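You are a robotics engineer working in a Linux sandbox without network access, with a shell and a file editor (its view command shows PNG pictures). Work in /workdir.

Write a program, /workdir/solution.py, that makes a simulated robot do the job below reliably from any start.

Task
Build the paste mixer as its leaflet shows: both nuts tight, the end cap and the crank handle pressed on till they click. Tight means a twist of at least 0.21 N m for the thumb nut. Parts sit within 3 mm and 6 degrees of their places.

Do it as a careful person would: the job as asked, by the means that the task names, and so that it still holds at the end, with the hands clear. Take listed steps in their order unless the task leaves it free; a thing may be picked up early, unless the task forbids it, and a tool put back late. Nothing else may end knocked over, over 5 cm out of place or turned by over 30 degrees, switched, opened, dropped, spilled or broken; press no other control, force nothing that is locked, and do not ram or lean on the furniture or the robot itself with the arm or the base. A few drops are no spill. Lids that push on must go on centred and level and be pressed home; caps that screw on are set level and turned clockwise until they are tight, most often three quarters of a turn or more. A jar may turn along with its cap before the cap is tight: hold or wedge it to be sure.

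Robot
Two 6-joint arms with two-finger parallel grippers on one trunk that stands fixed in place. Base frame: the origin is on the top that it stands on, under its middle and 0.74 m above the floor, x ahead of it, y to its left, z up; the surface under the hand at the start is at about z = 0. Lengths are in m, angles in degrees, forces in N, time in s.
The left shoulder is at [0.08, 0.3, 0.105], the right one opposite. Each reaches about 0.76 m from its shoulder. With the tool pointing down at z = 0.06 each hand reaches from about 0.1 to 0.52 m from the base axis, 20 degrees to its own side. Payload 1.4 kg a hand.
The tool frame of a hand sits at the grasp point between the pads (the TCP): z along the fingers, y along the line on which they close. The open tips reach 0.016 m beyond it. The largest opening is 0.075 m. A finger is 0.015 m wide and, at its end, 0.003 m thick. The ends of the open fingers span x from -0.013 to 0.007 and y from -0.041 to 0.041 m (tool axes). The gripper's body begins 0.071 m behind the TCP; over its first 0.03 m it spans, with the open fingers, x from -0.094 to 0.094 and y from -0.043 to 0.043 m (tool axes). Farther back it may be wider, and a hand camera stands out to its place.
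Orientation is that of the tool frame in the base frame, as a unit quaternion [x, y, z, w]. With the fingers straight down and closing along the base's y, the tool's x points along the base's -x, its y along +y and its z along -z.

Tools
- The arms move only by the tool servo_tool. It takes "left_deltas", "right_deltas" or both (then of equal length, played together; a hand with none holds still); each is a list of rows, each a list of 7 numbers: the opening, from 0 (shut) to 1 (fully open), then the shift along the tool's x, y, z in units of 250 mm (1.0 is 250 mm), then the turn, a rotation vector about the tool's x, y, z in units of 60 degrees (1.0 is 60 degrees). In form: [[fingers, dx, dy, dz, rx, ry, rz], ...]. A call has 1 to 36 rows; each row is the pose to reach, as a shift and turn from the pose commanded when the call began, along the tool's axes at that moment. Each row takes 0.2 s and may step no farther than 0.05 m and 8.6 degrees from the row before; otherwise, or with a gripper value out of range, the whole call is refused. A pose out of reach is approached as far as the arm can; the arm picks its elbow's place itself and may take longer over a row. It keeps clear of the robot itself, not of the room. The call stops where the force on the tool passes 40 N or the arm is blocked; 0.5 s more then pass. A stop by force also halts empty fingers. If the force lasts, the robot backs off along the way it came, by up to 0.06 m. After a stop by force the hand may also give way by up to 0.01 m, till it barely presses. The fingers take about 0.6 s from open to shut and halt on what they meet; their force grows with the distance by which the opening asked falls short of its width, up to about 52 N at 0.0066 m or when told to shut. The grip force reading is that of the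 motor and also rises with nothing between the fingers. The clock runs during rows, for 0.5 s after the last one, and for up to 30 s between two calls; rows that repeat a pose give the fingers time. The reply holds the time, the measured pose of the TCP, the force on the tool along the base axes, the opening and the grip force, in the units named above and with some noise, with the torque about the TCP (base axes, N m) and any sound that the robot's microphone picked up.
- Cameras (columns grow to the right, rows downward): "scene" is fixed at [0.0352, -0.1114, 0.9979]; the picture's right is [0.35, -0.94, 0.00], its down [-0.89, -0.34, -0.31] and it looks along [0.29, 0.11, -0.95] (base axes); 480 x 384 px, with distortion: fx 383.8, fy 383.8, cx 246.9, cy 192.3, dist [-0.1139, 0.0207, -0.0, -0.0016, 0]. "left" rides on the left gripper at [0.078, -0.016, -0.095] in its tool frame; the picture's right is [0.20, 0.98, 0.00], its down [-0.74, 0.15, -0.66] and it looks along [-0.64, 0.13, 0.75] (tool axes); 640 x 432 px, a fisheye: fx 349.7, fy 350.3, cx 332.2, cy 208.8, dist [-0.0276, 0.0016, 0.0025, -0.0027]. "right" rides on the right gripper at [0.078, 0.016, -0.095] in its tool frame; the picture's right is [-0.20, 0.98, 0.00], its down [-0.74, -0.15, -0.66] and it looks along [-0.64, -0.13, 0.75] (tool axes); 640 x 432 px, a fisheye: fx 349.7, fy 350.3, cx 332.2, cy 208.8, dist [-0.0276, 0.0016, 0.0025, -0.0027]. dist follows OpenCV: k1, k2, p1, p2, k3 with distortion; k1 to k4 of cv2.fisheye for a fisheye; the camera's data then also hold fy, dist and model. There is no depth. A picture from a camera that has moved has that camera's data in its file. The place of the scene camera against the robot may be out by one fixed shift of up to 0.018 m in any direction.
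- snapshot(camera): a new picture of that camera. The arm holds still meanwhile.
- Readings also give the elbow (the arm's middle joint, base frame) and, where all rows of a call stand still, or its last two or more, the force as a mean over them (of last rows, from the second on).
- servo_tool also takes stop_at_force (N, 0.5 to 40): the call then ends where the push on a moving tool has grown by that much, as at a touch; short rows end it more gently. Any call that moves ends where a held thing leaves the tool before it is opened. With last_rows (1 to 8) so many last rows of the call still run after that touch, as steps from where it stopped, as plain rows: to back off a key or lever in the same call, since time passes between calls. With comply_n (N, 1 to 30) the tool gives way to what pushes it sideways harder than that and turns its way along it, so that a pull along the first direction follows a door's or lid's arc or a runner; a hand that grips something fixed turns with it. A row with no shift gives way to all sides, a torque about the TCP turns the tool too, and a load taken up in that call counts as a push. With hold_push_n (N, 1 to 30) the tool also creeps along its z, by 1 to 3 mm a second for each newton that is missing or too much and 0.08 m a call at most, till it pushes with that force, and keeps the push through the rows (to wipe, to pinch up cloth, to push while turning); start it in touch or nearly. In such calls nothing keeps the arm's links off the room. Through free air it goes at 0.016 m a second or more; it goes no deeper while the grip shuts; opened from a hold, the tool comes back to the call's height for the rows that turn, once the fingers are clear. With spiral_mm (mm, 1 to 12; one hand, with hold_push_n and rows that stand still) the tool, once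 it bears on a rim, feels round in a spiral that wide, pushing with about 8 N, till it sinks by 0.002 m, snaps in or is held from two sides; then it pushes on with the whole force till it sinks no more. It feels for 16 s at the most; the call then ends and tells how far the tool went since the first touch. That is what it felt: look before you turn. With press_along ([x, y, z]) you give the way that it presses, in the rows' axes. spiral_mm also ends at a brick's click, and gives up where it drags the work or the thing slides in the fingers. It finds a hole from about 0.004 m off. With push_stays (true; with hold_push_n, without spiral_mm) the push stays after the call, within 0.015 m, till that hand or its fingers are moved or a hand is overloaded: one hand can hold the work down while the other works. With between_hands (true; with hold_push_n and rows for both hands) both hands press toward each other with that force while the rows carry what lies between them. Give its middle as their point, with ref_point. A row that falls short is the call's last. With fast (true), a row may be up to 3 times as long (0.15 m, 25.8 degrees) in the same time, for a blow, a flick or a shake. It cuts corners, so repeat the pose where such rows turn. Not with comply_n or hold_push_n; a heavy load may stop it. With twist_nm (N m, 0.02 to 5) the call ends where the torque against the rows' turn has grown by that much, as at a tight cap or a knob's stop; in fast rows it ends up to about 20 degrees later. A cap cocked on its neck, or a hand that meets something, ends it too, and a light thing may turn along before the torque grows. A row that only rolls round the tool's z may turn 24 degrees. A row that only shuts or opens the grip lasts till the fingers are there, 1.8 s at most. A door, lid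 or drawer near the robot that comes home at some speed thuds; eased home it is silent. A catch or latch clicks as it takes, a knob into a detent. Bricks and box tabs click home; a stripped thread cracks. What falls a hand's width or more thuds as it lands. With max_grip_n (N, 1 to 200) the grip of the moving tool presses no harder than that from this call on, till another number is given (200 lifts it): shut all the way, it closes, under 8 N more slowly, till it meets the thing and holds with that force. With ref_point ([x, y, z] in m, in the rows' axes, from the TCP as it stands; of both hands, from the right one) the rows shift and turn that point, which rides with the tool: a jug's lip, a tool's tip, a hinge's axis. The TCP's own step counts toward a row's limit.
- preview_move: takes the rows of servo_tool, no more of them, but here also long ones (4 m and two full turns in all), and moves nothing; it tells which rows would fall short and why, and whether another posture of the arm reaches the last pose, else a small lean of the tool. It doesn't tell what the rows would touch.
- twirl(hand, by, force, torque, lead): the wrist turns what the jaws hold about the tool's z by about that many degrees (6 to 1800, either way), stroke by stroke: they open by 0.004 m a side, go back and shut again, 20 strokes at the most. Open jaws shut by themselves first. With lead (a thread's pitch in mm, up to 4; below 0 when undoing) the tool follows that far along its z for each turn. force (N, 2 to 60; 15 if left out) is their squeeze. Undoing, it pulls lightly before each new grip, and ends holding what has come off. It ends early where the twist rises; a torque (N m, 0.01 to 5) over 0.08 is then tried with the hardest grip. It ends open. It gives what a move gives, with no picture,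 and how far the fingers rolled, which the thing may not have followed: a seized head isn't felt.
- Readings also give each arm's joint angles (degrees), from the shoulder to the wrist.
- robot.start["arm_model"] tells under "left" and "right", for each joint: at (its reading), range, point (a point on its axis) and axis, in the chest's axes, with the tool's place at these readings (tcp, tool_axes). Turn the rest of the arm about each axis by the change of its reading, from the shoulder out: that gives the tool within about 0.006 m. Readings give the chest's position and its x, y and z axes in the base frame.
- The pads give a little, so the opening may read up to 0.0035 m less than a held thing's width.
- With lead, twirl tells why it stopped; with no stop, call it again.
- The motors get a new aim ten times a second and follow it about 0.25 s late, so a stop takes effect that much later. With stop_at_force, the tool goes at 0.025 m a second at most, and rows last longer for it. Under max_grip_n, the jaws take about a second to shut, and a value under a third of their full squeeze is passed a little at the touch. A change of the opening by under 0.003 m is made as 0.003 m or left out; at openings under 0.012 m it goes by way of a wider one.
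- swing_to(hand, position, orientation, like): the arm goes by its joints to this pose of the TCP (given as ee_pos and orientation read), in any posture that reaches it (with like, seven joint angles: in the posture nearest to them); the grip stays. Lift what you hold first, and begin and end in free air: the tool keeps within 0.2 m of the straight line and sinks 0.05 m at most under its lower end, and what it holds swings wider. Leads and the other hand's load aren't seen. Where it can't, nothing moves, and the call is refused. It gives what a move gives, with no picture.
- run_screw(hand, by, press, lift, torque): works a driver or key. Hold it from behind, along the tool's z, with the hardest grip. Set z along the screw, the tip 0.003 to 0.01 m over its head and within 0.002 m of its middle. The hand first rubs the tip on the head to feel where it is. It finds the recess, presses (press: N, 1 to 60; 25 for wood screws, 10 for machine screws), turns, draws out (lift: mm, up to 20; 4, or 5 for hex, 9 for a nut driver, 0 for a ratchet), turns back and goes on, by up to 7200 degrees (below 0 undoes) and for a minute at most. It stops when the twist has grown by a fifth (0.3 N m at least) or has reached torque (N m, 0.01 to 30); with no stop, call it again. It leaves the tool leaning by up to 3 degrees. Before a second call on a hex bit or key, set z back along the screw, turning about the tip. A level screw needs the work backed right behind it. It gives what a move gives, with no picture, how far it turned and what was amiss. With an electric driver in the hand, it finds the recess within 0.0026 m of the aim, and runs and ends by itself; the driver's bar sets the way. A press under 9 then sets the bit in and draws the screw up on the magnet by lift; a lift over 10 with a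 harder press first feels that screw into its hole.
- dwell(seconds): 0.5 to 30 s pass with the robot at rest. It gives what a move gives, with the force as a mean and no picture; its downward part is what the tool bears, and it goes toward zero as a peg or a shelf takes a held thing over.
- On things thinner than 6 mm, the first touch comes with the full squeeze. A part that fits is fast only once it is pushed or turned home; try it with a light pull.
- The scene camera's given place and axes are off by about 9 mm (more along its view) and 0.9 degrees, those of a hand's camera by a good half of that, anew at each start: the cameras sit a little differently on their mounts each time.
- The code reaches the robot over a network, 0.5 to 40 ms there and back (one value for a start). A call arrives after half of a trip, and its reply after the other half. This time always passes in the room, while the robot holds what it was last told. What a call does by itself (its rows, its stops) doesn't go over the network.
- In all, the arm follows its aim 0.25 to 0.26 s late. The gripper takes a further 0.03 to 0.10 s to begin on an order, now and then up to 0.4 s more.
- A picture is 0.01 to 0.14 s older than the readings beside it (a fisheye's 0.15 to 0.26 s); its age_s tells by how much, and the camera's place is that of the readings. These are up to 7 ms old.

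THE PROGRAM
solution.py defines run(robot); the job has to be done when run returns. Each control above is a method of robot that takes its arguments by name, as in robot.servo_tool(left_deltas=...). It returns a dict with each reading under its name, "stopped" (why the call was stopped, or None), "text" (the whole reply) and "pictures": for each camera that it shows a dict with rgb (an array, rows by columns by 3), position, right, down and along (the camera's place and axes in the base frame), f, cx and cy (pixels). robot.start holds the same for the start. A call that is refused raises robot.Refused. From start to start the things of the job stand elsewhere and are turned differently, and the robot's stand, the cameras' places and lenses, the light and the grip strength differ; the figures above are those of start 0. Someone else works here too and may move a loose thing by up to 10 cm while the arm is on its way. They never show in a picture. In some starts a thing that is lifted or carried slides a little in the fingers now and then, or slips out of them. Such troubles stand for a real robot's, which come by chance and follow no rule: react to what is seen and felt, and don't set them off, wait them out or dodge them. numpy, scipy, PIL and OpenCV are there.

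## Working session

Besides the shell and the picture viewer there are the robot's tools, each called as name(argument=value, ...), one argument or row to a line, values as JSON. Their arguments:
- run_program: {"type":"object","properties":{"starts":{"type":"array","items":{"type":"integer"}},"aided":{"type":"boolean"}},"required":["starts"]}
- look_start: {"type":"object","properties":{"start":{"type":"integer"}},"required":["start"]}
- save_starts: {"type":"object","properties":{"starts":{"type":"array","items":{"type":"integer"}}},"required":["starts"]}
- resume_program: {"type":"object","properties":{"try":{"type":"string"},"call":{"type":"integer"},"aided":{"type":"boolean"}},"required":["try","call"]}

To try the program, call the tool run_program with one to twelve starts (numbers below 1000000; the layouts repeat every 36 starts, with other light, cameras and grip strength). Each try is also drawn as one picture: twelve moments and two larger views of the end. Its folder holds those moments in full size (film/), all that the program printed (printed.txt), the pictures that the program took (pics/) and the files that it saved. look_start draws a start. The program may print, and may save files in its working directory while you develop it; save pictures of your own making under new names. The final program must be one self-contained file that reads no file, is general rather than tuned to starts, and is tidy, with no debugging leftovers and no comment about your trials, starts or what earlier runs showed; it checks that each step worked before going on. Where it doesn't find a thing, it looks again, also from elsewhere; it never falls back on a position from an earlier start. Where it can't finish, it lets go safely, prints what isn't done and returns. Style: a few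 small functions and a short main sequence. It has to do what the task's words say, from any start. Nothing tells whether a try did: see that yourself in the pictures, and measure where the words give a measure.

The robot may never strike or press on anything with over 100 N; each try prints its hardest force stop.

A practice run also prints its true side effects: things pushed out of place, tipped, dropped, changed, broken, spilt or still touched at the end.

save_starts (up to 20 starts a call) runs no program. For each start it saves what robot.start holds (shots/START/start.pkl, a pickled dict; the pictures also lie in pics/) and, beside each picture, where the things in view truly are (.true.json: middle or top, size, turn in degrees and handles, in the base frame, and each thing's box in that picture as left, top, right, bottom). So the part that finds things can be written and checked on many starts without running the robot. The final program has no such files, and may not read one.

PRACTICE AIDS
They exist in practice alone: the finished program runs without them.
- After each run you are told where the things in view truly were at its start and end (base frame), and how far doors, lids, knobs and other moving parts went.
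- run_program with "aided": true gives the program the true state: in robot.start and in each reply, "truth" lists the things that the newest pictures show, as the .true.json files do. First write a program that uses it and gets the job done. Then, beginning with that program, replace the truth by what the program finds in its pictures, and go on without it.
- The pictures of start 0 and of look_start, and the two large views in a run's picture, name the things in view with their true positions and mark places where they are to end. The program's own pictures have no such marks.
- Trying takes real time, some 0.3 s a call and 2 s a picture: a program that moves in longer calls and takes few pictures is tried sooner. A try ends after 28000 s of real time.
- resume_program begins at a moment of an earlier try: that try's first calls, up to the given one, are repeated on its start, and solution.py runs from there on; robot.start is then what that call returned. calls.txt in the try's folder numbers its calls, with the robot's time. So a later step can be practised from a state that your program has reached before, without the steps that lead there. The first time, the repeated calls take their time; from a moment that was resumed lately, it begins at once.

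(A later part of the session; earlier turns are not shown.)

View /workdir/view/s0.png

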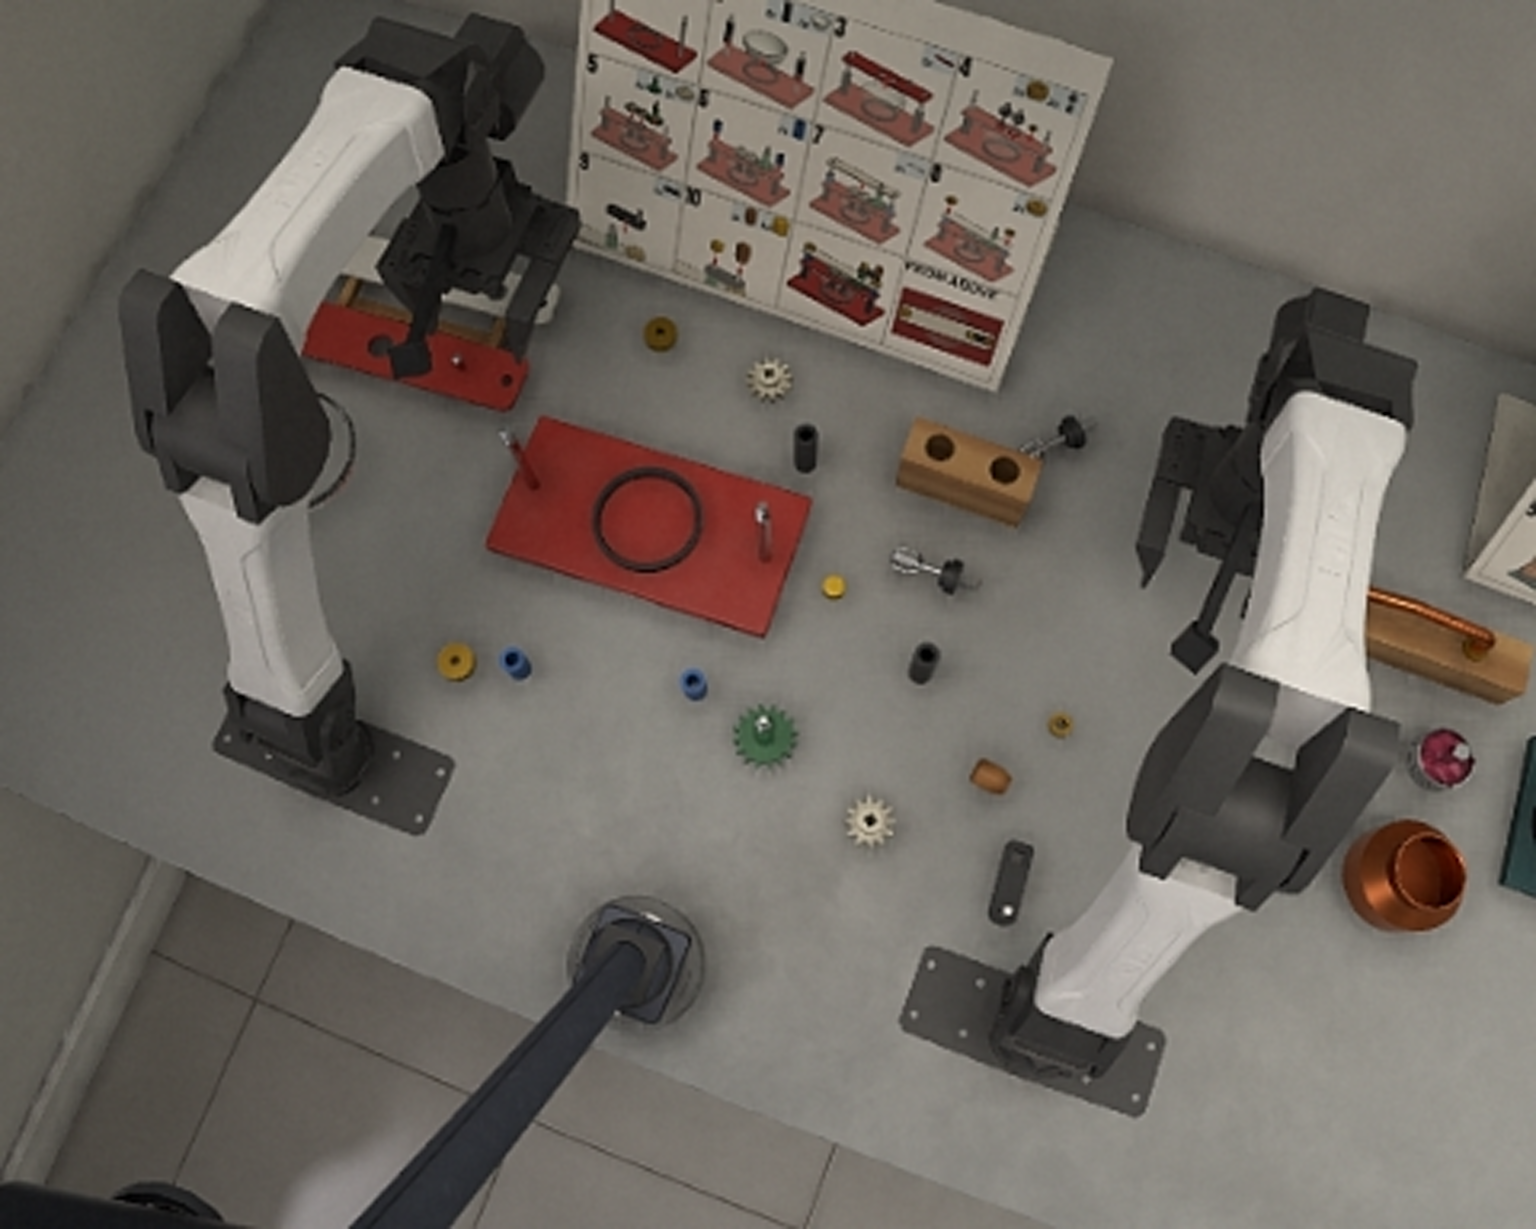

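View /workdir/view/m0.png

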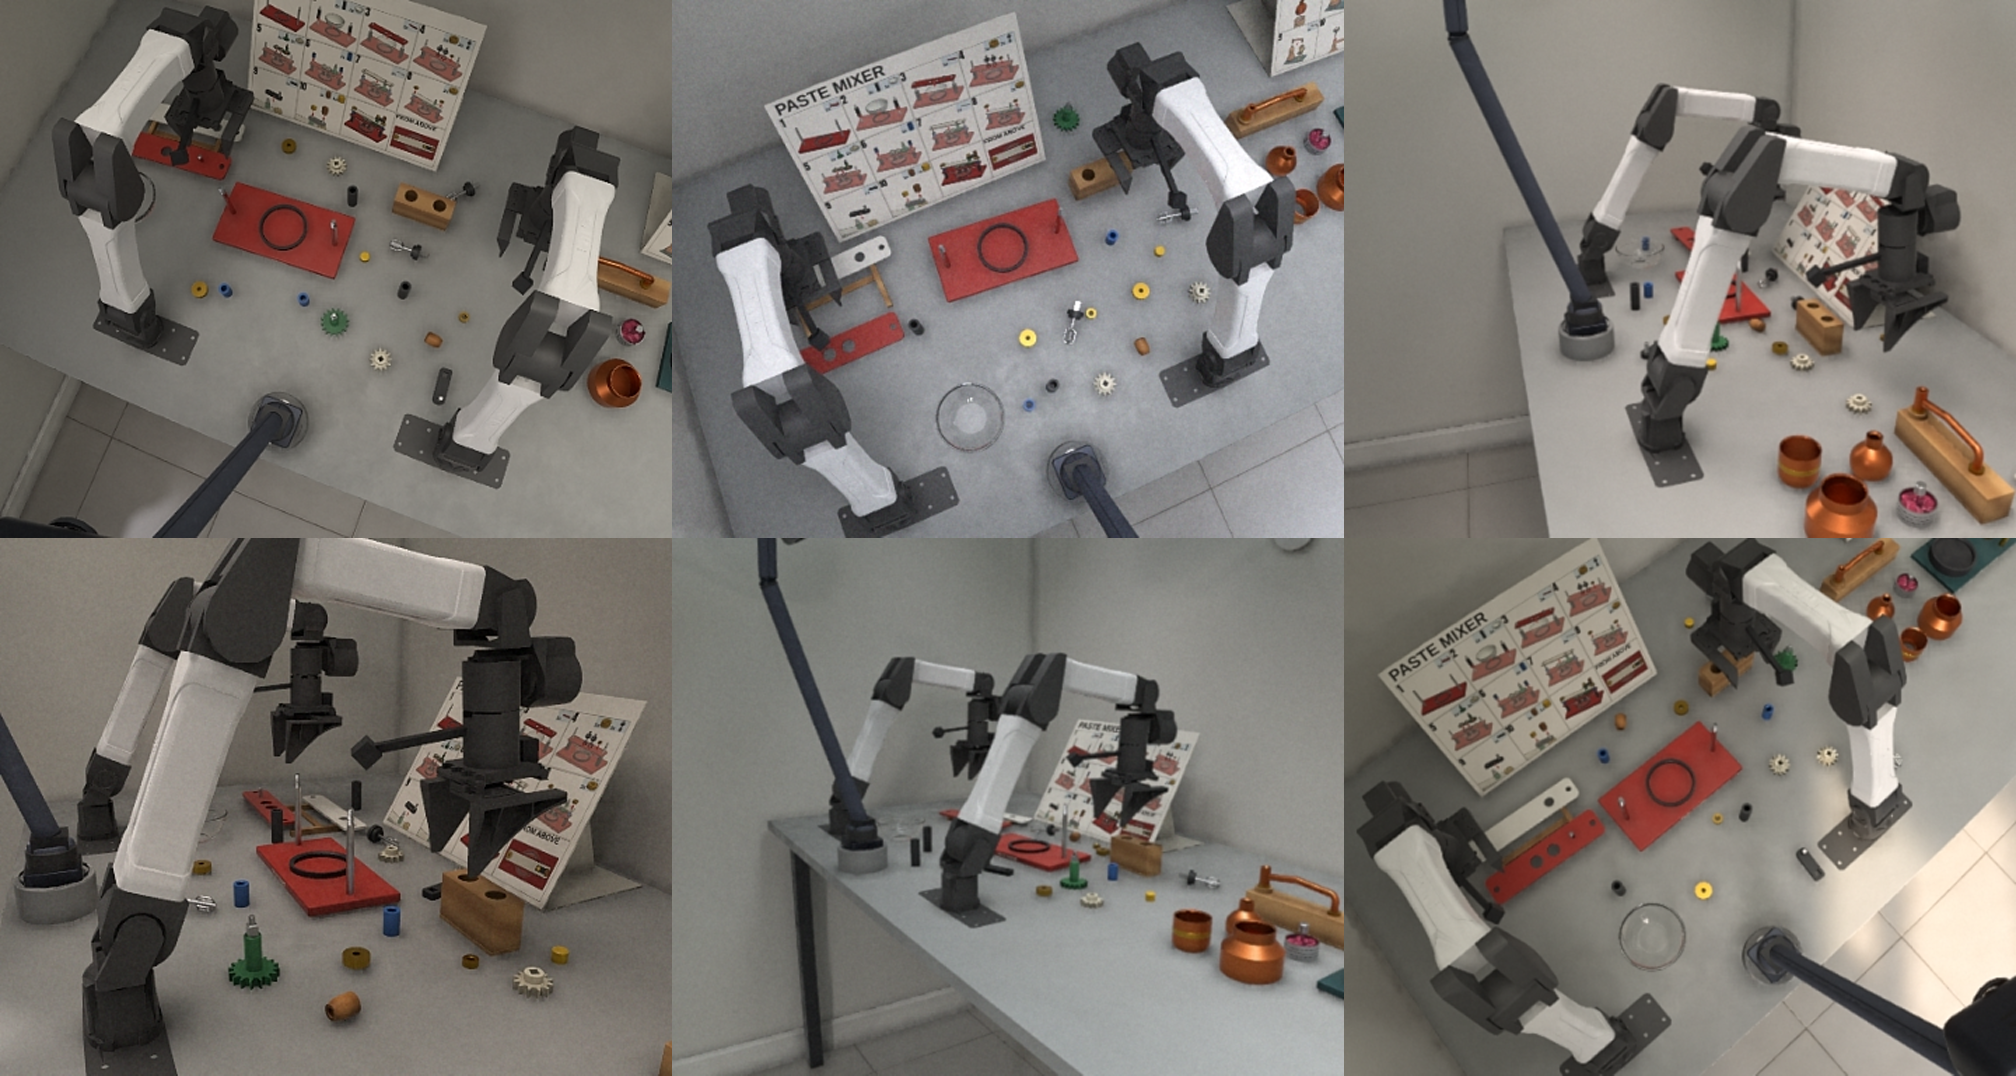

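View /workdir/view/m1.png

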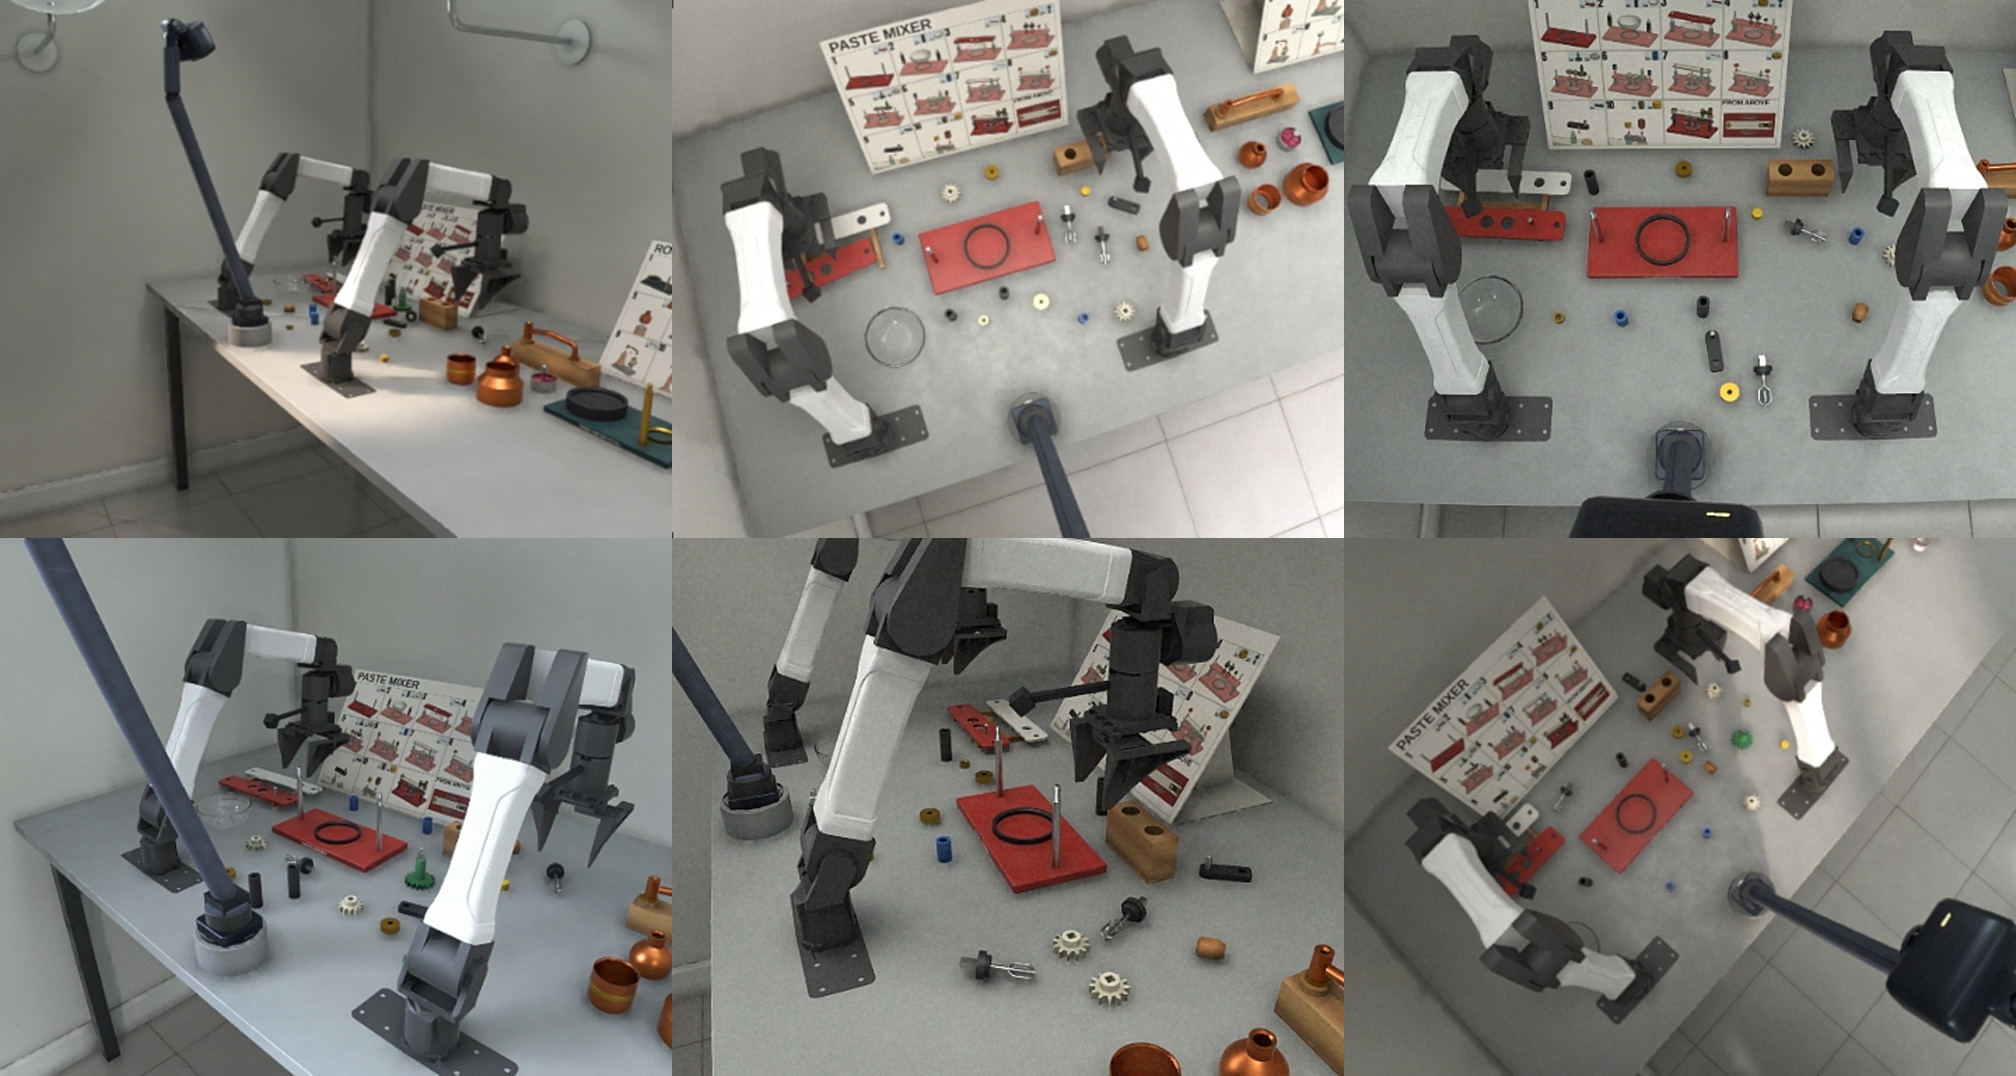

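```bash
cd /workdir; cat > /tmp/a.py <<'E'
import pickle, json, numpy as np, collections
np.set_printoptions(precision=3,suppress=True,linewidth=200)
A=collections.defaultdict(list)
for i in range(24):
    th={}
    for c in ['scene','left','right']:
        for t in json.load(open(f'shots/{i}/pics/000_{c}.true.json'))['things']:
            th[(t['name'],tuple(t['centre']))]=t
    for k,t in th.items(): A[k[0]].append((i,t))
for n,l in A.items():
    c=np.array([t['centre'] for i,t in l])
    print(n,len(l),'min',c.min(0),'max',c.max(0),'sizes',set(tuple(t['size']) for i,t in l),'tilt',collections.Counter(t['tilt'] for i,t in l), set(k for i,t in l for k in t)-{'name','centre','size','yaw','tilt','foot_top_z','box'})
for n in ['mixer base','gear deck','gear cover','mixer bowl']:
    print(n,[(i,t['centre'][:2],t['yaw']) for i,t in A[n]])
for i in range(24):
    s=pickle.load(open(f'shots/{i}/start.pkl','rb'))
    p=s['pictures']['scene'];q=s['pictures']['left']
    print(i,p['position'],p['f'],p['rgb'].shape,q['position'],q['along'],q['f'],q['rgb'].shape,q['model'],s['left_ee_pos'],s['chest position'])
E
python3 /tmp/a.py
```

```text
mixer base 24 min [ 0.298 -0.193  0.066] max [0.408 0.33  0.066] sizes {(0.25, 0.128, 0.131)} tilt Counter({0: 24}) set()
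mixer bowl 24 min [0.15  0.13  0.024] max [0.285 0.49  0.024] sizes {(0.114, 0.112, 0.048)} tilt Counter({0: 24}) set()
gear deck 24 min [0.323 0.192 0.013] max [0.42  0.609 0.025] sizes {(0.234, 0.054, 0.026)} tilt Counter({0: 22, 3: 1, 6: 1}) set()
gear cover 24 min [0.421 0.187 0.015] max [0.502 0.624 0.015] sizes {(0.234, 0.044, 0.005)} tilt Counter({0: 24}) set()
long sleeve 47 min [ 0.096 -0.172  0.028] max [0.546 0.51  0.028] sizes {(0.02, 0.02, 0.056)} tilt Counter({0: 47}) set()
short sleeve 45 min [ 0.096 -0.332  0.015] max [0.507 0.446 0.015] sizes {(0.02, 0.02, 0.03)} tilt Counter({0: 45}) set()
beater 48 min [ 0.11  -0.453  0.013] max [0.59  0.19  0.013] sizes {(0.03, 0.03, 0.08)} tilt Counter({83: 47, 81: 1}) set()
small gear 46 min [ 0.059 -0.506  0.01 ] max [0.588 0.316 0.01 ] sizes {(0.041, 0.041, 0.019)} tilt Counter({0: 46}) set()
bush 20 min [ 0.135 -0.344  0.004] max [0.538 0.199 0.004] sizes {(0.018, 0.018, 0.008)} tilt Counter({0: 20}) set()
drive gear 24 min [ 0.046 -0.486  0.035] max [0.609 0.12  0.035] sizes {(0.053, 0.053, 0.069)} tilt Counter({0: 24}) set()
crank arm 24 min [ 0.037 -0.492  0.015] max [0.547 0.408 0.015] sizes {(0.066, 0.022, 0.03)} tilt Counter({0: 24}) set()
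thumb nut 31 min [ 0.098 -0.474  0.007] max [0.533 0.321 0.007] sizes {(0.03, 0.03, 0.014)} tilt Counter({0: 31}) set()
crank handle 2 min [ 0.446 -0.19   0.011] max [ 0.5   -0.066  0.011] sizes {(0.022, 0.022, 0.03)} tilt Counter({90: 2}) set()
end cap 1 min [ 0.381 -0.328  0.007] max [ 0.381 -0.328  0.007] sizes {(0.018, 0.018, 0.014)} tilt Counter({0: 1}) set()
mixer base [(0, [0.335, 0.132], -88.0), (1, [0.408, -0.035], -94.0), (2, [0.305, 0.13], -90.0), (3, [0.355, -0.02], -90.0), (4, [0.341, -0.104], -81.0), (5, [0.355, -0.07], -90.0), (6, [0.355, 0.13], -90.0), (7, [0.346, -0.016], -92.0), (8, [0.355, 0.03], -90.0), (9, [0.353, 0.135], -89.0), (10, [0.348, -0.193], 89.0), (11, [0.31, 0.037], 91.0), (12, [0.361, 0.081], -92.0), (13, [0.355, 0.23], -90.0), (14, [0.298, 0.102], -84.0), (15, [0.358, 0.134], -85.0), (16, [0.355, 0.03], -90.0), (17, [0.355, 0.13], -90.0), (18, [0.355, 0.33], -90.0), (19, [0.337, -0.013], -87.0), (20, [0.314, 0.124], -77.0), (21, [0.324, 0.064], -88.0), (22, [0.318, -0.073], -77.0), (23, [0.324, 0.003], -91.0)]
gear deck [(0, [0.406, 0.403], -86.0), (1, [0.349, 0.304], 92.0), (2, [0.339, 0.414], -87.0), (3, [0.376, 0.323], 90.0), (4, [0.383, 0.21], -78.0), (5, [0.396, 0.192], -94.0), (6, [0.395, 0.398], -98.0), (7, [0.399, 0.319], 97.0), (8, [0.39, 0.315], -93.0), (9, [0.395, 0.437], -85.0), (10, [0.418, 0.215], -90.0), (11, [0.414, 0.304], -91.0), (12, [0.41, 0.376], -86.0), (13, [0.394, 0.606], -110.0), (14, [0.397, 0.435], -91.0), (15, [0.411, 0.423], -86.0), (16, [0.414, 0.329], -93.0), (17, [0.409, 0.443], -94.0), (18, [0.368, 0.609], -80.0), (19, [0.42, 0.258], -90.0), (20, [0.409, 0.398], -91.0), (21, [0.402, 0.349], -92.0), (22, [0.4, 0.211], -95.0), (23, [0.323, 0.342], -85.0)]
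gear cover [(0, [0.487, 0.408], -86.0), (1, [0.49, 0.273], -87.0), (2, [0.421, 0.419], -87.0), (3, [0.477, 0.25], -90.0), (4, [0.463, 0.227], -78.0), (5, [0.477, 0.187], -94.0), (6, [0.476, 0.386], -98.0), (7, [0.476, 0.268], -90.0), (8, [0.471, 0.31], -93.0), (9, [0.477, 0.444], -85.0), (10, [0.5, 0.214], -90.0), (11, [0.496, 0.303], -91.0), (12, [0.491, 0.383], -86.0), (13, [0.464, 0.505], -103.0), (14, [0.479, 0.434], -91.0), (15, [0.492, 0.429], -86.0), (16, [0.495, 0.324], -93.0), (17, [0.491, 0.437], -94.0), (18, [0.449, 0.624], -80.0), (19, [0.502, 0.258], -90.0), (20, [0.491, 0.397], -91.0), (21, [0.484, 0.346], -92.0), (22, [0.482, 0.204], -95.0), (23, [0.486, 0.323], -90.0)]
mixer bowl [(0, [0.278, 0.436], 8.0), (1, [0.15, 0.13], 169.0), (2, [0.183, 0.349], -96.0), (3, [0.215, 0.219], 142.0), (4, [0.158, 0.164], -122.0), (5, [0.158, 0.135], 8.0), (6, [0.276, 0.35], -89.0), (7, [0.227, 0.202], 170.0), (8, [0.224, 0.305], 85.0), (9, [0.246, 0.358], 14.0), (10, [0.162, 0.143], -72.0), (11, [0.202, 0.34], 48.0), (12, [0.204, 0.352], 0.0), (13, [0.164, 0.482], -29.0), (14, [0.236, 0.437], 71.0), (15, [0.203, 0.421], 174.0), (16, [0.285, 0.323], -90.0), (17, [0.222, 0.466], 5.0), (18, [0.15, 0.49], 24.0), (19, [0.245, 0.307], -125.0), (20, [0.236, 0.47], -81.0), (21, [0.28, 0.364], -23.0), (22, [0.155, 0.142], -6.0), (23, [0.181, 0.199], -179.0)]
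0 [ 0.035 -0.111  0.998] 383.8 (384, 480, 3) [0.321 0.281 0.22 ] [ 0.626  0.133 -0.769] 349.7 (432, 640, 3) fisheye [0.3975, 0.2971, 0.1231] [0.0, 0.0001, 0.1048]
1 [0.1   0.072 1.087] 441.8 (384, 480, 3) [0.322 0.281 0.212] [ 0.629  0.132 -0.766] 349.7 (432, 640, 3) fisheye [0.3988, 0.2967, 0.115] [-0.0, -0.0, 0.105]
2 [-0.132 -1.061  0.616] 468.9 (384, 480, 3) [0.322 0.281 0.221] [ 0.627  0.13  -0.768] 349.7 (432, 640, 3) fisheye [0.3983, 0.2972, 0.1242] [0.0001, 0.0001, 0.105]
3 [ 0.049 -0.821  0.342] 455.2 (384, 480, 3) [0.321 0.281 0.222] [ 0.625  0.13  -0.769] 349.7 (432, 640, 3) fisheye [0.3976, 0.2969, 0.1255] [-0.0, 0.0, 0.105]
4 [-0.438 -1.218  0.41 ] 468.9 (384, 480, 3) [0.321 0.28  0.219] [ 0.628  0.128 -0.768] 349.7 (432, 640, 3) fisheye [0.3981, 0.2968, 0.1224] [0.0001, 0.0001, 0.1051]
5 [0.054 0.14  1.057] 420.5 (384, 480, 3) [0.32  0.281 0.211] [ 0.62   0.131 -0.773] 349.7 (432, 640, 3) fisheye [0.3959, 0.2972, 0.1137] [-0.0001, 0.0001, 0.1049]
6 [-0.541 -1.374  0.489] 468.9 (384, 480, 3) [0.321 0.281 0.203] [ 0.626  0.128 -0.769] 349.7 (432, 640, 3) fisheye [0.3974, 0.2967, 0.1057] [0.0, -0.0002, 0.105]
7 [0.101 0.016 1.12 ] 412.2 (384, 480, 3) [0.321 0.281 0.21 ] [ 0.625  0.132 -0.77 ] 349.7 (432, 640, 3) fisheye [0.3975, 0.2974, 0.1131] [0.0, -0.0001, 0.105]
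8 [-0.087 -0.01   1.015] 465.8 (384, 480, 3) [0.32  0.28  0.216] [ 0.623  0.131 -0.771] 349.7 (432, 640, 3) fisheye [0.3966, 0.297, 0.1186] [0.0, 0.0001, 0.1049]
9 [-0.371 -0.563  0.53 ] 403.1 (384, 480, 3) [0.321 0.281 0.204] [ 0.628  0.128 -0.768] 349.7 (432, 640, 3) fisheye [0.3976, 0.2968, 0.1073] [0.0001, -0.0, 0.105]
10 [ 0.054 -0.916  0.479] 465.0 (384, 480, 3) [0.321 0.281 0.219] [ 0.627  0.13  -0.768] 349.7 (432, 640, 3) fisheye [0.398, 0.2972, 0.122] [0.0001, -0.0001, 0.1049]
11 [0.082 0.112 1.035] 329.8 (384, 480, 3) [0.32  0.281 0.209] [ 0.62   0.129 -0.774] 349.7 (432, 640, 3) fisheye [0.3954, 0.2971, 0.1117] [-0.0002, 0.0001, 0.1048]
12 [-0.572 -1.395  0.526] 468.9 (384, 480, 3) [0.32  0.281 0.213] [ 0.621  0.129 -0.773] 349.7 (432, 640, 3) fisheye [0.3958, 0.297, 0.1151] [-0.0001, -0.0001, 0.1051]
13 [-0.349 -0.509  0.423] 366.9 (384, 480, 3) [0.321 0.281 0.211] [ 0.626  0.129 -0.769] 349.7 (432, 640, 3) fisheye [0.397, 0.2971, 0.1133] [-0.0001, -0.0, 0.1051]
14 [-0.364 -1.03   0.404] 468.9 (384, 480, 3) [0.321 0.28  0.21 ] [ 0.622  0.129 -0.772] 349.7 (432, 640, 3) fisheye [0.3967, 0.2963, 0.1133] [0.0001, -0.0001, 0.105]
15 [0.094 0.047 1.113] 450.1 (384, 480, 3) [0.321 0.28  0.211] [ 0.626  0.13  -0.769] 349.7 (432, 640, 3) fisheye [0.3971, 0.2967, 0.1142] [-0.0002, -0.0001, 0.105]
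16 [0.085 0.287 1.04 ] 450.1 (384, 480, 3) [0.321 0.281 0.208] [ 0.625  0.134 -0.769] 349.7 (432, 640, 3) fisheye [0.3972, 0.297, 0.1105] [-0.0001, -0.0001, 0.1051]
17 [-0.493 -0.85   0.429] 468.9 (384, 480, 3) [0.321 0.281 0.209] [ 0.629  0.13  -0.766] 349.7 (432, 640, 3) fisheye [0.3976, 0.2969, 0.1118] [0.0001, 0.0, 0.105]
18 [-0.293 -0.491  0.471] 365.8 (384, 480, 3) [0.322 0.281 0.21 ] [ 0.63   0.132 -0.765] 349.7 (432, 640, 3) fisheye [0.3988, 0.2972, 0.1133] [0.0002, -0.0001, 0.105]
19 [-0.318 -1.124  0.502] 468.9 (384, 480, 3) [0.319 0.28  0.21 ] [ 0.616  0.131 -0.777] 349.7 (432, 640, 3) fisheye [0.3939, 0.2968, 0.1123] [0.0, -0.0001, 0.1049]
20 [0.09  0.073 1.072] 371.8 (384, 480, 3) [0.321 0.281 0.22 ] [ 0.627  0.13  -0.768] 349.7 (432, 640, 3) fisheye [0.3979, 0.2972, 0.1237] [0.0001, 0.0002, 0.105]
21 [-0.088 -0.214  1.328] 468.9 (384, 480, 3) [0.32  0.28  0.202] [ 0.621  0.128 -0.773] 349.7 (432, 640, 3) fisheye [0.3961, 0.2967, 0.1046] [-0.0001, -0.0001, 0.105]
22 [-0.328 -1.147  0.517] 468.9 (384, 480, 3) [0.321 0.28  0.202] [ 0.627  0.128 -0.768] 349.7 (432, 640, 3) fisheye [0.3976, 0.2963, 0.1044] [-0.0001, 0.0, 0.105]
23 [ 0.018 -0.07   1.069] 435.4 (384, 480, 3) [0.321 0.28  0.214] [ 0.625  0.128 -0.77 ] 349.7 (432, 640, 3) fisheye [0.397, 0.2965, 0.1169] [0.0, 0.0001, 0.1049]
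```

```bash
cd /workdir; cat > dev/kin.py <<'E'
import numpy as np, pickle
from scipy.spatial.transform import Rotation as Rot
class Kin:
    def __init__(s,m,chest):
        k=[0,1,3,4,5,6]
        s.at=np.array(m['at'])[k]; s.rng=np.array(m['range'])[k]
        s.pt=np.array(m['point'])[k]+chest; s.ax=np.array(m['axis'])[k]; s.ax/=np.linalg.norm(s.ax,axis=1)[:,None]
        s.tcp=np.array(m['tcp'])+chest; s.R=Rot.from_matrix(np.array(m['tool_axes']).T).as_matrix()
    def fk(s,q):
        R=np.eye(3);t=np.zeros(3);P=[];A=[]
        for p,a,d in zip(s.pt,s.ax,np.radians(q-s.at)):
            P.append(R@p+t);A.append(R@a)
            r=Rot.from_rotvec(a*d).as_matrix()
            t=t+R@(p-r@p);R=R@r
        p=R@s.tcp+t;P=np.array(P);A=np.array(A)
        return p,R@s.R,np.vstack([np.cross(A,p-P).T,A.T])
    def ik(s,p,R,q=None):
        q=s.at.copy() if q is None else q.copy()
        for i in range(60):
            a,B,J=s.fk(q)
            e=np.r_[p-a,0.3*Rot.from_matrix(R@B.T).as_rotvec()];J=J*np.array([1,1,1,.3,.3,.3])[:,None]
            if np.linalg.norm(e)<1e-5:break
            d=np.degrees(J.T@np.linalg.solve(J@J.T+1e-4*np.eye(6),e))
            q+=d*min(1,20/np.abs(d).max())
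        return q,np.linalg.norm(e)
if __name__=='__main__':
    np.set_printoptions(precision=3,suppress=True,linewidth=200)
    s=pickle.load(open('shots/0/start.pkl','rb'))
    K=Kin(s['arm_model']['left'],np.array(s['chest position']))
    print(K.fk(K.at)[:2]); print(Rot.from_quat(s['left_orientation']).as_matrix())
    D=np.diag([-1.,1,-1])
    for z in [0.01,0.05,.08,.1,.12,.14,.16,.18,.2]:
        o=[]
        for r in np.arange(.1,.58,.04):
            q,e=K.ik(np.array([.06+r,.3,z]),D)
            o.append('%4.0f/%3.0f/%3.0f'%(q[1],q[2],q[3]) if e<1e-3 else '      -     ')
        print('%.2f'%z,' '.join(o))
    print(np.arange(.1,.58,.04))
    import cv2
    p=s['pictures']['scene']
    Km=np.array([[p['f'],0,p['cx']],[0,p['fy'],p['cy']],[0,0,1]])
    for uv in [(567,245),(1000,388),(1112,60)]:
        n=cv2.undistortPoints(np.array([[uv]])/3.2,Km,p['dist'])[0,0]
        d=n[0]*p['right']+n[1]*p['down']+p['along']
        print([p['position']+d*(z-p['position'][2])/d[2] for z in (0,.2,.25)])
E
python3 dev/kin.py
```

```text
(array([0.398, 0.297, 0.123]), array([[-1.   ,  0.   , -0.021],
       [ 0.   ,  1.   , -0.002],
       [ 0.021, -0.002, -1.   ]]))
[[-1.    -0.    -0.02 ]
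 [ 0.     1.    -0.002]
 [ 0.02  -0.002 -1.   ]]
0.01  -25/150/ 54  -14/144/ 50   -4/136/ 48    5/127/ 48   13/117/ 50   21/107/ 52   29/ 95/ 56   37/ 81/ 61   47/ 64/ 69   62/ 37/ 81       -            -     
0.05  -28/143/ 65  -17/136/ 61   -8/129/ 59    1/121/ 58    9/112/ 59   18/101/ 61   26/ 89/ 65   36/ 75/ 70   47/ 56/ 77       -            -            -     
0.08  -29/136/ 73  -19/131/ 68  -10/124/ 66   -1/116/ 65    8/106/ 66   16/ 96/ 68   25/ 84/ 71   35/ 69/ 76   47/ 48/ 85       -            -            -     
0.10  -29/132/ 77  -19/126/ 73  -10/120/ 71   -1/112/ 70    7/103/ 70   16/ 92/ 72   25/ 80/ 75   35/ 64/ 81   49/ 40/ 91       -            -            -     
0.12  -29/127/ 82  -19/122/ 78  -11/115/ 75   -2/107/ 74    7/ 98/ 75   16/ 88/ 77   25/ 75/ 80   36/ 58/ 86   53/ 28/ 99       -            -            -     
0.14  -28/122/ 86  -19/117/ 82  -10/111/ 80   -2/103/ 79    7/ 94/ 79   16/ 83/ 81   26/ 69/ 85   37/ 51/ 91       -            -            -            -     
0.16  -27/117/ 90  -19/112/ 87  -10/106/ 84   -1/ 98/ 83    7/ 89/ 84   17/ 77/ 86   27/ 63/ 90   40/ 42/ 98       -            -            -            -     
0.18  -26/112/ 94  -18/107/ 91   -9/100/ 89   -1/ 93/ 88    8/ 83/ 89   18/ 71/ 91   29/ 56/ 96   45/ 27/107       -            -            -            -     
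0.20  -25/106/ 98  -16/101/ 95   -8/ 95/ 93    0/ 87/ 93    9/ 77/ 94   19/ 65/ 96   31/ 47/102       -            -            -            -            -     
[0.1  0.14 0.18 0.22 0.26 0.3  0.34 0.38 0.42 0.46 0.5  0.54]
[array([0.613, 0.335, 0.   ]), array([0.497, 0.246, 0.2  ]), array([0.468, 0.223, 0.25 ])]
[array([ 0.611, -0.1  ,  0.   ]), array([ 0.496, -0.102,  0.2  ]), array([ 0.467, -0.103,  0.25 ])]
[array([ 1.025, -0.097,  0.   ]), array([ 0.827, -0.1  ,  0.2  ]), array([ 0.777, -0.1  ,  0.25 ])]
```

```bash
cd /workdir; cat > dev/base0.py <<'E'
import numpy as np, pickle, time, cv2
from scipy.spatial.transform import Rotation as Rot
np.set_printoptions(precision=4,suppress=True,linewidth=200)
LOG=[]
def tool(az,tilt=0.):
    return Rot.from_euler('ZY',[az,-tilt],degrees=True).as_matrix()@np.diag([-1.,1,-1])
class Arm:
    def __init__(s,robot,side):
        s.r=robot;s.side=side;s.grip=1.;s.take(robot.start);s.cp=s.p.copy();s.cR=s.R.copy()
    def take(s,o):
        s.o=o;s.p=np.array(o[s.side+'_ee_pos']);s.R=Rot.from_quat(o[s.side+'_orientation']).as_matrix()
        return o
    def move(s,p,R=None,grip=None,step=.03,hold=0,**kw):
        p=np.array(p,float);R=s.cR if R is None else R
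        if grip is not None:s.grip=grip
        d=s.cR.T@(p-s.cp);w=np.degrees(Rot.from_matrix(s.cR.T@R).as_rotvec())
        n=int(max(1,np.ceil(np.linalg.norm(d)/step),np.ceil(np.linalg.norm(w)/8)))
        rows=[[s.grip,*(d*k/n/.25),*(w*k/n/60)] for k in list(range(1,n+1))+[n]*hold]
        t=time.time()
        o=s.take(s.r.servo_tool(**{s.side+'_deltas':[[float(x) for x in r] for r in rows]},**kw))
        s.cp=p;s.cR=R
        print(s.side,'move',p,'err',1e3*(s.p-p),np.degrees(Rot.from_matrix(s.R@R.T).as_rotvec()),o[s.side+'_force'],o['stopped'],'t',o['t'],'rt %.1f'%(time.time()-t))
        return o
def snap(robot,cam):
    t=time.time();o=robot.snapshot(camera=cam)
    d={k:v for k,v in o.items() if k!='pictures'};d['pic']={k:v for k,v in dict(o['pictures'][cam]).items()};d['cam']=cam
    LOG.append(d);print('snap',len(LOG)-1,cam,'rt %.1f'%(time.time()-t))
    return o
def run(robot):
    try: main(robot)
    finally: pickle.dump(LOG,open('log.pkl','wb'))
E
cat > dev/e1.py <<'E'
def main(robot):
    L=Arm(robot,'left');R=Arm(robot,'right')
    print(robot.start.get('truth'))
    o=L.move([.42,.25,.25],tool(0,20))
    print(type(o),o.keys(),type(o['pictures']),o['pictures'].keys());print(o['text'])
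    o=snap(robot,'left');print(o.keys());print(o['text'])
    for y in (.27,.14,.02):
        for x,z in ((.58,.30),(.54,.2)):
            L.move([x,y,z],tool(-15 if y<.2 else 0,55));snap(robot,'left')
    L.move([.35,.3,.3],tool(0,30));snap(robot,'left')
    R.move([.42,-.2,.25],tool(0,20));snap(robot,'right')
    R.move([.52,-.06,.17],tool(10,55));snap(robot,'right')
    R.move([.35,-.3,.3],tool(0,30));snap(robot,'right')
    o=snap(robot,'scene');print(o.get('truth'))
E
cat dev/base0.py dev/e1.py > solution.py
```

```text
(no output)
```

run_program(
  starts=[0],
  aided=true,
)

```text
start 0: the program ran to its end; ended at 21 s after 23 calls; force stops 0; side effects: none; picture: runs/003_start0/film.png
truly, at the start (base frame, m): mixer base middle [0.335, 0.132, 0.066], turned -88.0 degrees; mixer bowl middle [0.278, 0.436, 0.024], turned 8.0 degrees; gear deck middle [0.406, 0.403, 0.025], turned -86.0 degrees; gear cover middle [0.487, 0.408, 0.015], turned -86.0 degrees; long sleeve middle [0.297, -0.124, 0.028], turned 178.0 degrees; short sleeve middle [0.183, 0.185, 0.015], turned 25.0 degrees; beater middle [0.38, -0.106, 0.013], turned -2.0 degrees; small gear middle [0.498, 0.086, 0.01], turned -151.0 degrees; long sleeve middle [0.438, 0.03, 0.028], turned 55.0 degrees; short sleeve middle [0.218, 0.043, 0.015], turned 65.0 degrees; beater middle [0.529, -0.167, 0.013], turned 48.0 degrees; small gear middle [0.166, -0.127, 0.01], turned -129.0 degrees; bush middle [0.295, -0.245, 0.004], turned -142.0 degrees; drive gear middle [0.201, -0.025, 0.035], turned -39.0 degrees; crank arm middle [0.16, -0.247, 0.015], turned -177.0 degrees; thumb nut middle [0.505, 0.193, 0.007], turned -31.0 degrees
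truly, at the end (base frame, m): mixer base middle [0.335, 0.132, 0.066], turned -88.0 degrees; mixer bowl middle [0.278, 0.436, 0.024], turned 8.0 degrees; gear deck middle [0.406, 0.403, 0.025], turned -86.0 degrees; gear cover middle [0.487, 0.408, 0.015], turned -86.0 degrees; long sleeve middle [0.297, -0.124, 0.028], turned 178.0 degrees; short sleeve middle [0.183, 0.185, 0.015], turned 25.0 degrees; beater middle [0.38, -0.106, 0.013], turned -2.0 degrees; small gear middle [0.498, 0.086, 0.01], turned -151.0 degrees; long sleeve middle [0.438, 0.03, 0.028], turned 55.0 degrees; short sleeve middle [0.218, 0.043, 0.015], turned 65.0 degrees; beater middle [0.529, -0.167, 0.013], turned 48.0 degrees; small gear middle [0.166, -0.127, 0.01], turned -129.0 degrees; bush middle [0.295, -0.245, 0.004], turned -142.0 degrees; drive gear middle [0.201, -0.025, 0.035], turned -39.0 degrees; crank arm middle [0.16, -0.247, 0.015], turned -177.0 degrees; thumb nut middle [0.505, 0.193, 0.007], turned -31.0 degrees
7] err [ -9.6 -17.3 -25.2] [0.6025 3.003  0.0265] [0.4, -0.6, 1.4] None t 17.7 rt 1.0
snap 9 right rt 0.6
right move [ 0.35 -0.3   0.3 ] err [ -0.9 -16.3 -20.9] [ 0.0297  3.0397 -0.1108] [-1.8, 0.8, -4.5] None t 20.4 rt 1.3
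snap 10 right rt 0.8
snap 11 scene rt 0.4
[{'name': 'mixer base', 'centre': [0.335, 0.132, 0.066], 'size': [0.25, 0.128, 0.131], 'yaw': -88.0, 'tilt': 0, 'foot_top_z': [0.0, 0.131]}, {'name': 'mixer bowl', 'centre': [0.278, 0.436, 0.024], 'size': [0.114, 0.112, 0.048], 'yaw': 8.0, 'tilt': 0, 'foot_top_z': [0.0, 0.048]}, {'name': 'gear deck', 'centre': [0.406, 0.403, 0.025], 'size': [0.234, 0.054, 0.026], 'yaw': -86.0, 'tilt': 0, 'foot_top_z': [0.012, 0.038]}, {'name': 'gear cover', 'centre': [0.487, 0.408, 0.015], 'size': [0.234, 0.044, 0.005], 'yaw': -86.0, 'tilt': 0, 'foot_top_z': [0.012, 0.017]}, {'name': 'long sleeve', 'centre': [0.297, -0.124, 0.028], 'size': [0.02, 0.02, 0.056], 'yaw': 178.0, 'tilt': 0, 'foot_top_z': [0.0, 0.056]}, {'name': 'short sleeve', 'centre': [0.183, 0.185, 0.015], 'size': [0.02, 0.02, 0.03], 'yaw': 25.0, 'tilt': 0, 'foot_top_z': [0.0, 0.03]}, {'name': 'beater', 'centre': [0.38, -0.106, 0.013], 'size': [0.03, 0.03, 0.08], 'yaw': -2.0, 'tilt': 83, 'foot_top_z': [-0.006, 0.033]}, {'name': 'small gear', 'centre': [0.498, 0.086, 0.01], 'size': [0.041, 0.041, 0.019], 'yaw': -151.0, 'tilt': 0, 'foot_top_z': [0.0, 0.019]}, {'name': 'long sleeve', 'centre': [0.438, 0.03, 0.028], 'size': [0.02, 0.02, 0.056], 'yaw': 55.0, 'tilt': 0, 'foot_top_z': [0.0, 0.056]}, {'name': 'short sleeve', 'centre': [0.218, 0.043, 0.015], 'size': [0.02, 0.02, 0.03], 'yaw': 65.0, 'tilt': 0, 'foot_top_z': [0.0, 0.03]}, {'name': 'beater', 'centre': [0.529, -0.167, 0.013], 'size': [0.03, 0.03, 0.08], 'yaw': 48.0, 'tilt': 83, 'foot_top_z': [-0.006, 0.033]}, {'name': 'small gear', 'centre': [0.166, -0.127, 0.01], 'size': [0.041, 0.041, 0.019], 'yaw': -129.0, 'tilt': 0, 'foot_top_z': [0.0, 0.019]}, {'name': 'bush', 'centre': [0.295, -0.245, 0.004], 'size': [0.018, 0.018, 0.008],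 'yaw': -142.0, 'tilt': 0, 'foot_top_z': [0.0, 0.008]}, {'name': 'drive gear', 'centre': [0.201, -0.025, 0.035], 'size': [0.053, 0.053, 0.069], 'yaw': -39.0, 'tilt': 0, 'foot_top_z': [0.0, 0.069]}, {'name': 'crank arm', 'centre': [0.16, -0.247, 0.015], 'size': [0.066, 0.022, 0.03], 'yaw': -177.0, 'tilt': 0, 'foot_top_z': [0.0, 0.03]}, {'name': 'thumb nut', 'centre': [0.505, 0.193, 0.007], 'size': [0.03, 0.03, 0.014], 'yaw': -31.0, 'tilt': 0, 'foot_top_z': [0.0, 0.014]}]
```

```bash
cd /workdir; ls runs/003_start0 runs/003_start0/pics runs/003_start0/film | head -90 | tr '\n' ' '; cut -c1-400 runs/003_start0/printed.txt | tail -n +2 | head -80; head -5 runs/003_start0/calls.txt | cut -c1-300
```

```text
runs/003_start0: calls.txt film film.png log.pkl pics printed.txt solution.py  runs/003_start0/film: 00_0s.png 01_0s.png 02_6s.png 03_6s.png 04_14s.png 05_14s.png 06_20s.png 07_20s.png 08_21s.png 09_21s.png 10_21s.png 11_21s.png  runs/003_start0/pics: 000_left.json 000_left.png 000_right.json 000_right.png 000_scene.json 000_scene.png 002_left.json 002_left.png 004_left.json 004_left.png 006_left.json 006_left.png 009_left.json 009_left.png 011_left.json 011_left.png 013_left.json 013_left.png 015_left.json 015_left.png 018_left.json 018_left.png 020_right.json 020_right.png 022_right.json 022_right.png 025_right.json 025_right.png 026_scene.json 026_scene.png left move [0.42 0.25 0.25] err [ -2.    4.1 -12.4] [-0.1859  1.5841 -0.2655] [0.4, -0.1, -1.7] None t 1.6 rt 0.8
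<class 'dict'> dict_keys(['stopped', 'text', 't', 'left_ee_pos', 'left_orientation', 'left_force', 'left_moment', 'left_grip_width', 'left_grip_force', 'left_joint angles', 'left_elbow', 'left hand out of reach, approached as far as the arm can', 'right_ee_pos', 'right_orientation', 'right_force', 'right_moment', 'right_grip_width', 'right_grip_force', 'right_joint angles', 'right_elbow', "left jo
t: 1.6
left_ee_pos: [0.418, 0.2541, 0.2376]
left_orientation: [0.002, 0.987, -0.002, 0.16]
left_force: [0.4, -0.1, -1.7]
left_moment: [0.0, 0.0, -0.03]
left_grip_width: 0.075
left_grip_force: 0.1
left_joint angles: [7.4, 19.5, 0.0, 54.4, 87.8, 92.0, 6.8]
left_elbow: [0.167, 0.2859, 0.3539]
left hand out of reach, approached as far as the arm can: row 5 (row 5: joint 4 at its end (1 is at the shoulder); short by 0.011 m and 1.0 degrees)
right_ee_pos: [0.397, -0.2975, 0.1207]
right_orientation: [0.001, 1.0, 0.0, -0.016]
right_force: [-1.1, 0.0, -0.1]
right_moment: [0.02, 0.0, 0.03]
right_grip_width: 0.075
right_grip_force: 0.1
right_joint angles: [0.3, 26.3, 0.0, 73.4, 82.1, 90.0, 0.4]
right_elbow: [0.1971, -0.299, 0.3421]
left joints allow a turn about the tool's z of: [130.0, -110.0]
chest position: [0.0, 0.0001, 0.1048]
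chest axes: [[1.0, 0.0, 0.0], [0.0, 1.0, 0.0], [0.0, 0.0, 1.0]]
snap 0 left rt 0.7
dict_keys(['stopped', 'text', 'taken', 'truth', 'pictures'])
taken
left move [0.58 0.27 0.3 ] err [ -1.7   1.4 -12.1] [-0.1504  1.5112 -0.2075] [-4.8, -0.2, -4.8] None t 3.3 rt 0.9
snap 1 left rt 0.6
left move [0.54 0.27 0.2 ] err [ -2.5   3.2 -14.4] [ 0.1058  1.2549 -0.2033] [5.9, -0.2, 2.3] None t 4.7 rt 0.7
snap 2 left rt 0.6
left move [0.58 0.14 0.3 ] err [  0.9   4.4 -10.4] [-0.2403  1.0225  0.0296] [-6.8, 2.0, -5.9] None t 6.5 rt 0.9
snap 3 left rt 0.8
left move [0.54 0.14 0.2 ] err [ -1.1   2.7 -13.9] [-0.0333  1.4091 -0.0129] [3.3, -1.9, 1.4] None t 7.9 rt 0.6
snap 4 left rt 0.6
left move [0.58 0.02 0.3 ] err [ -6.9  23.3 -30.3] [-0.3351  0.6735 -0.1162] [-4.4, 2.6, -2.1] None t 9.6 rt 0.9
snap 5 left rt 0.6
left move [0.54 0.02 0.2 ] err [ -9.   26.5 -34.5] [ 0.0191  1.402  -0.1137] [5.1, -3.3, 1.1] None t 10.9 rt 0.7
snap 6 left rt 0.6
left move [0.35 0.3  0.3 ] err [ -9.5  26.9 -30.1] [ 0.0297  1.2884 -0.1107] [-1.7, -1.0, -3.1] None t 13.9 rt 1.7
snap 7 left rt 0.8
right move [ 0.42 -0.2   0.25] err [ -4.8 -16.5 -25.2] [ 0.3782  3.4482 -0.166 ] [-0.1, -0.6, -1.8] None t 15.7 rt 1.0
snap 8 right rt 0.6
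right move [ 0.52 -0.06  0.17] err [ -9.6 -17.3 -25.2] [0.6025 3.003  0.0265] [0.4, -0.6, 1.4] None t 17.7 rt 1.0
snap 9 right rt 0.6
right move [ 0.35 -0.3   0.3 ] err [ -0.9 -16.3 -20.9] [ 0.0297  3.0397 -0.1108] [-1.8, 0.8, -4.5] None t 20.4 rt 1.3
snap 10 right rt 0.8
snap 11 scene rt 0.4
[{'name': 'mixer base', 'centre': [0.335, 0.132, 0.066], 'size': [0.25, 0.128, 0.131], 'yaw': -88.0, 'tilt': 0, 'foot_top_z': [0.0, 0.131]}, {'name': 'mixer bowl', 'centre': [0.278, 0.436, 0.024], 'size': [0.114, 0.112, 0.048], 'yaw': 8.0, 'tilt': 0, 'foot_top_z': [0.0, 0.048]}, {'name': 'gear deck', 'centre': [0.406, 0.403, 0.025], 'size': [0.234, 0.054, 0.026], 'yaw': -86.0, 'tilt': 0, 'foot_top
1 1.6 s servo_tool
2 1.6 s snapshot
3 3.3 s servo_tool
4 3.4 s snapshot
5 4.7 s servo_tool
```

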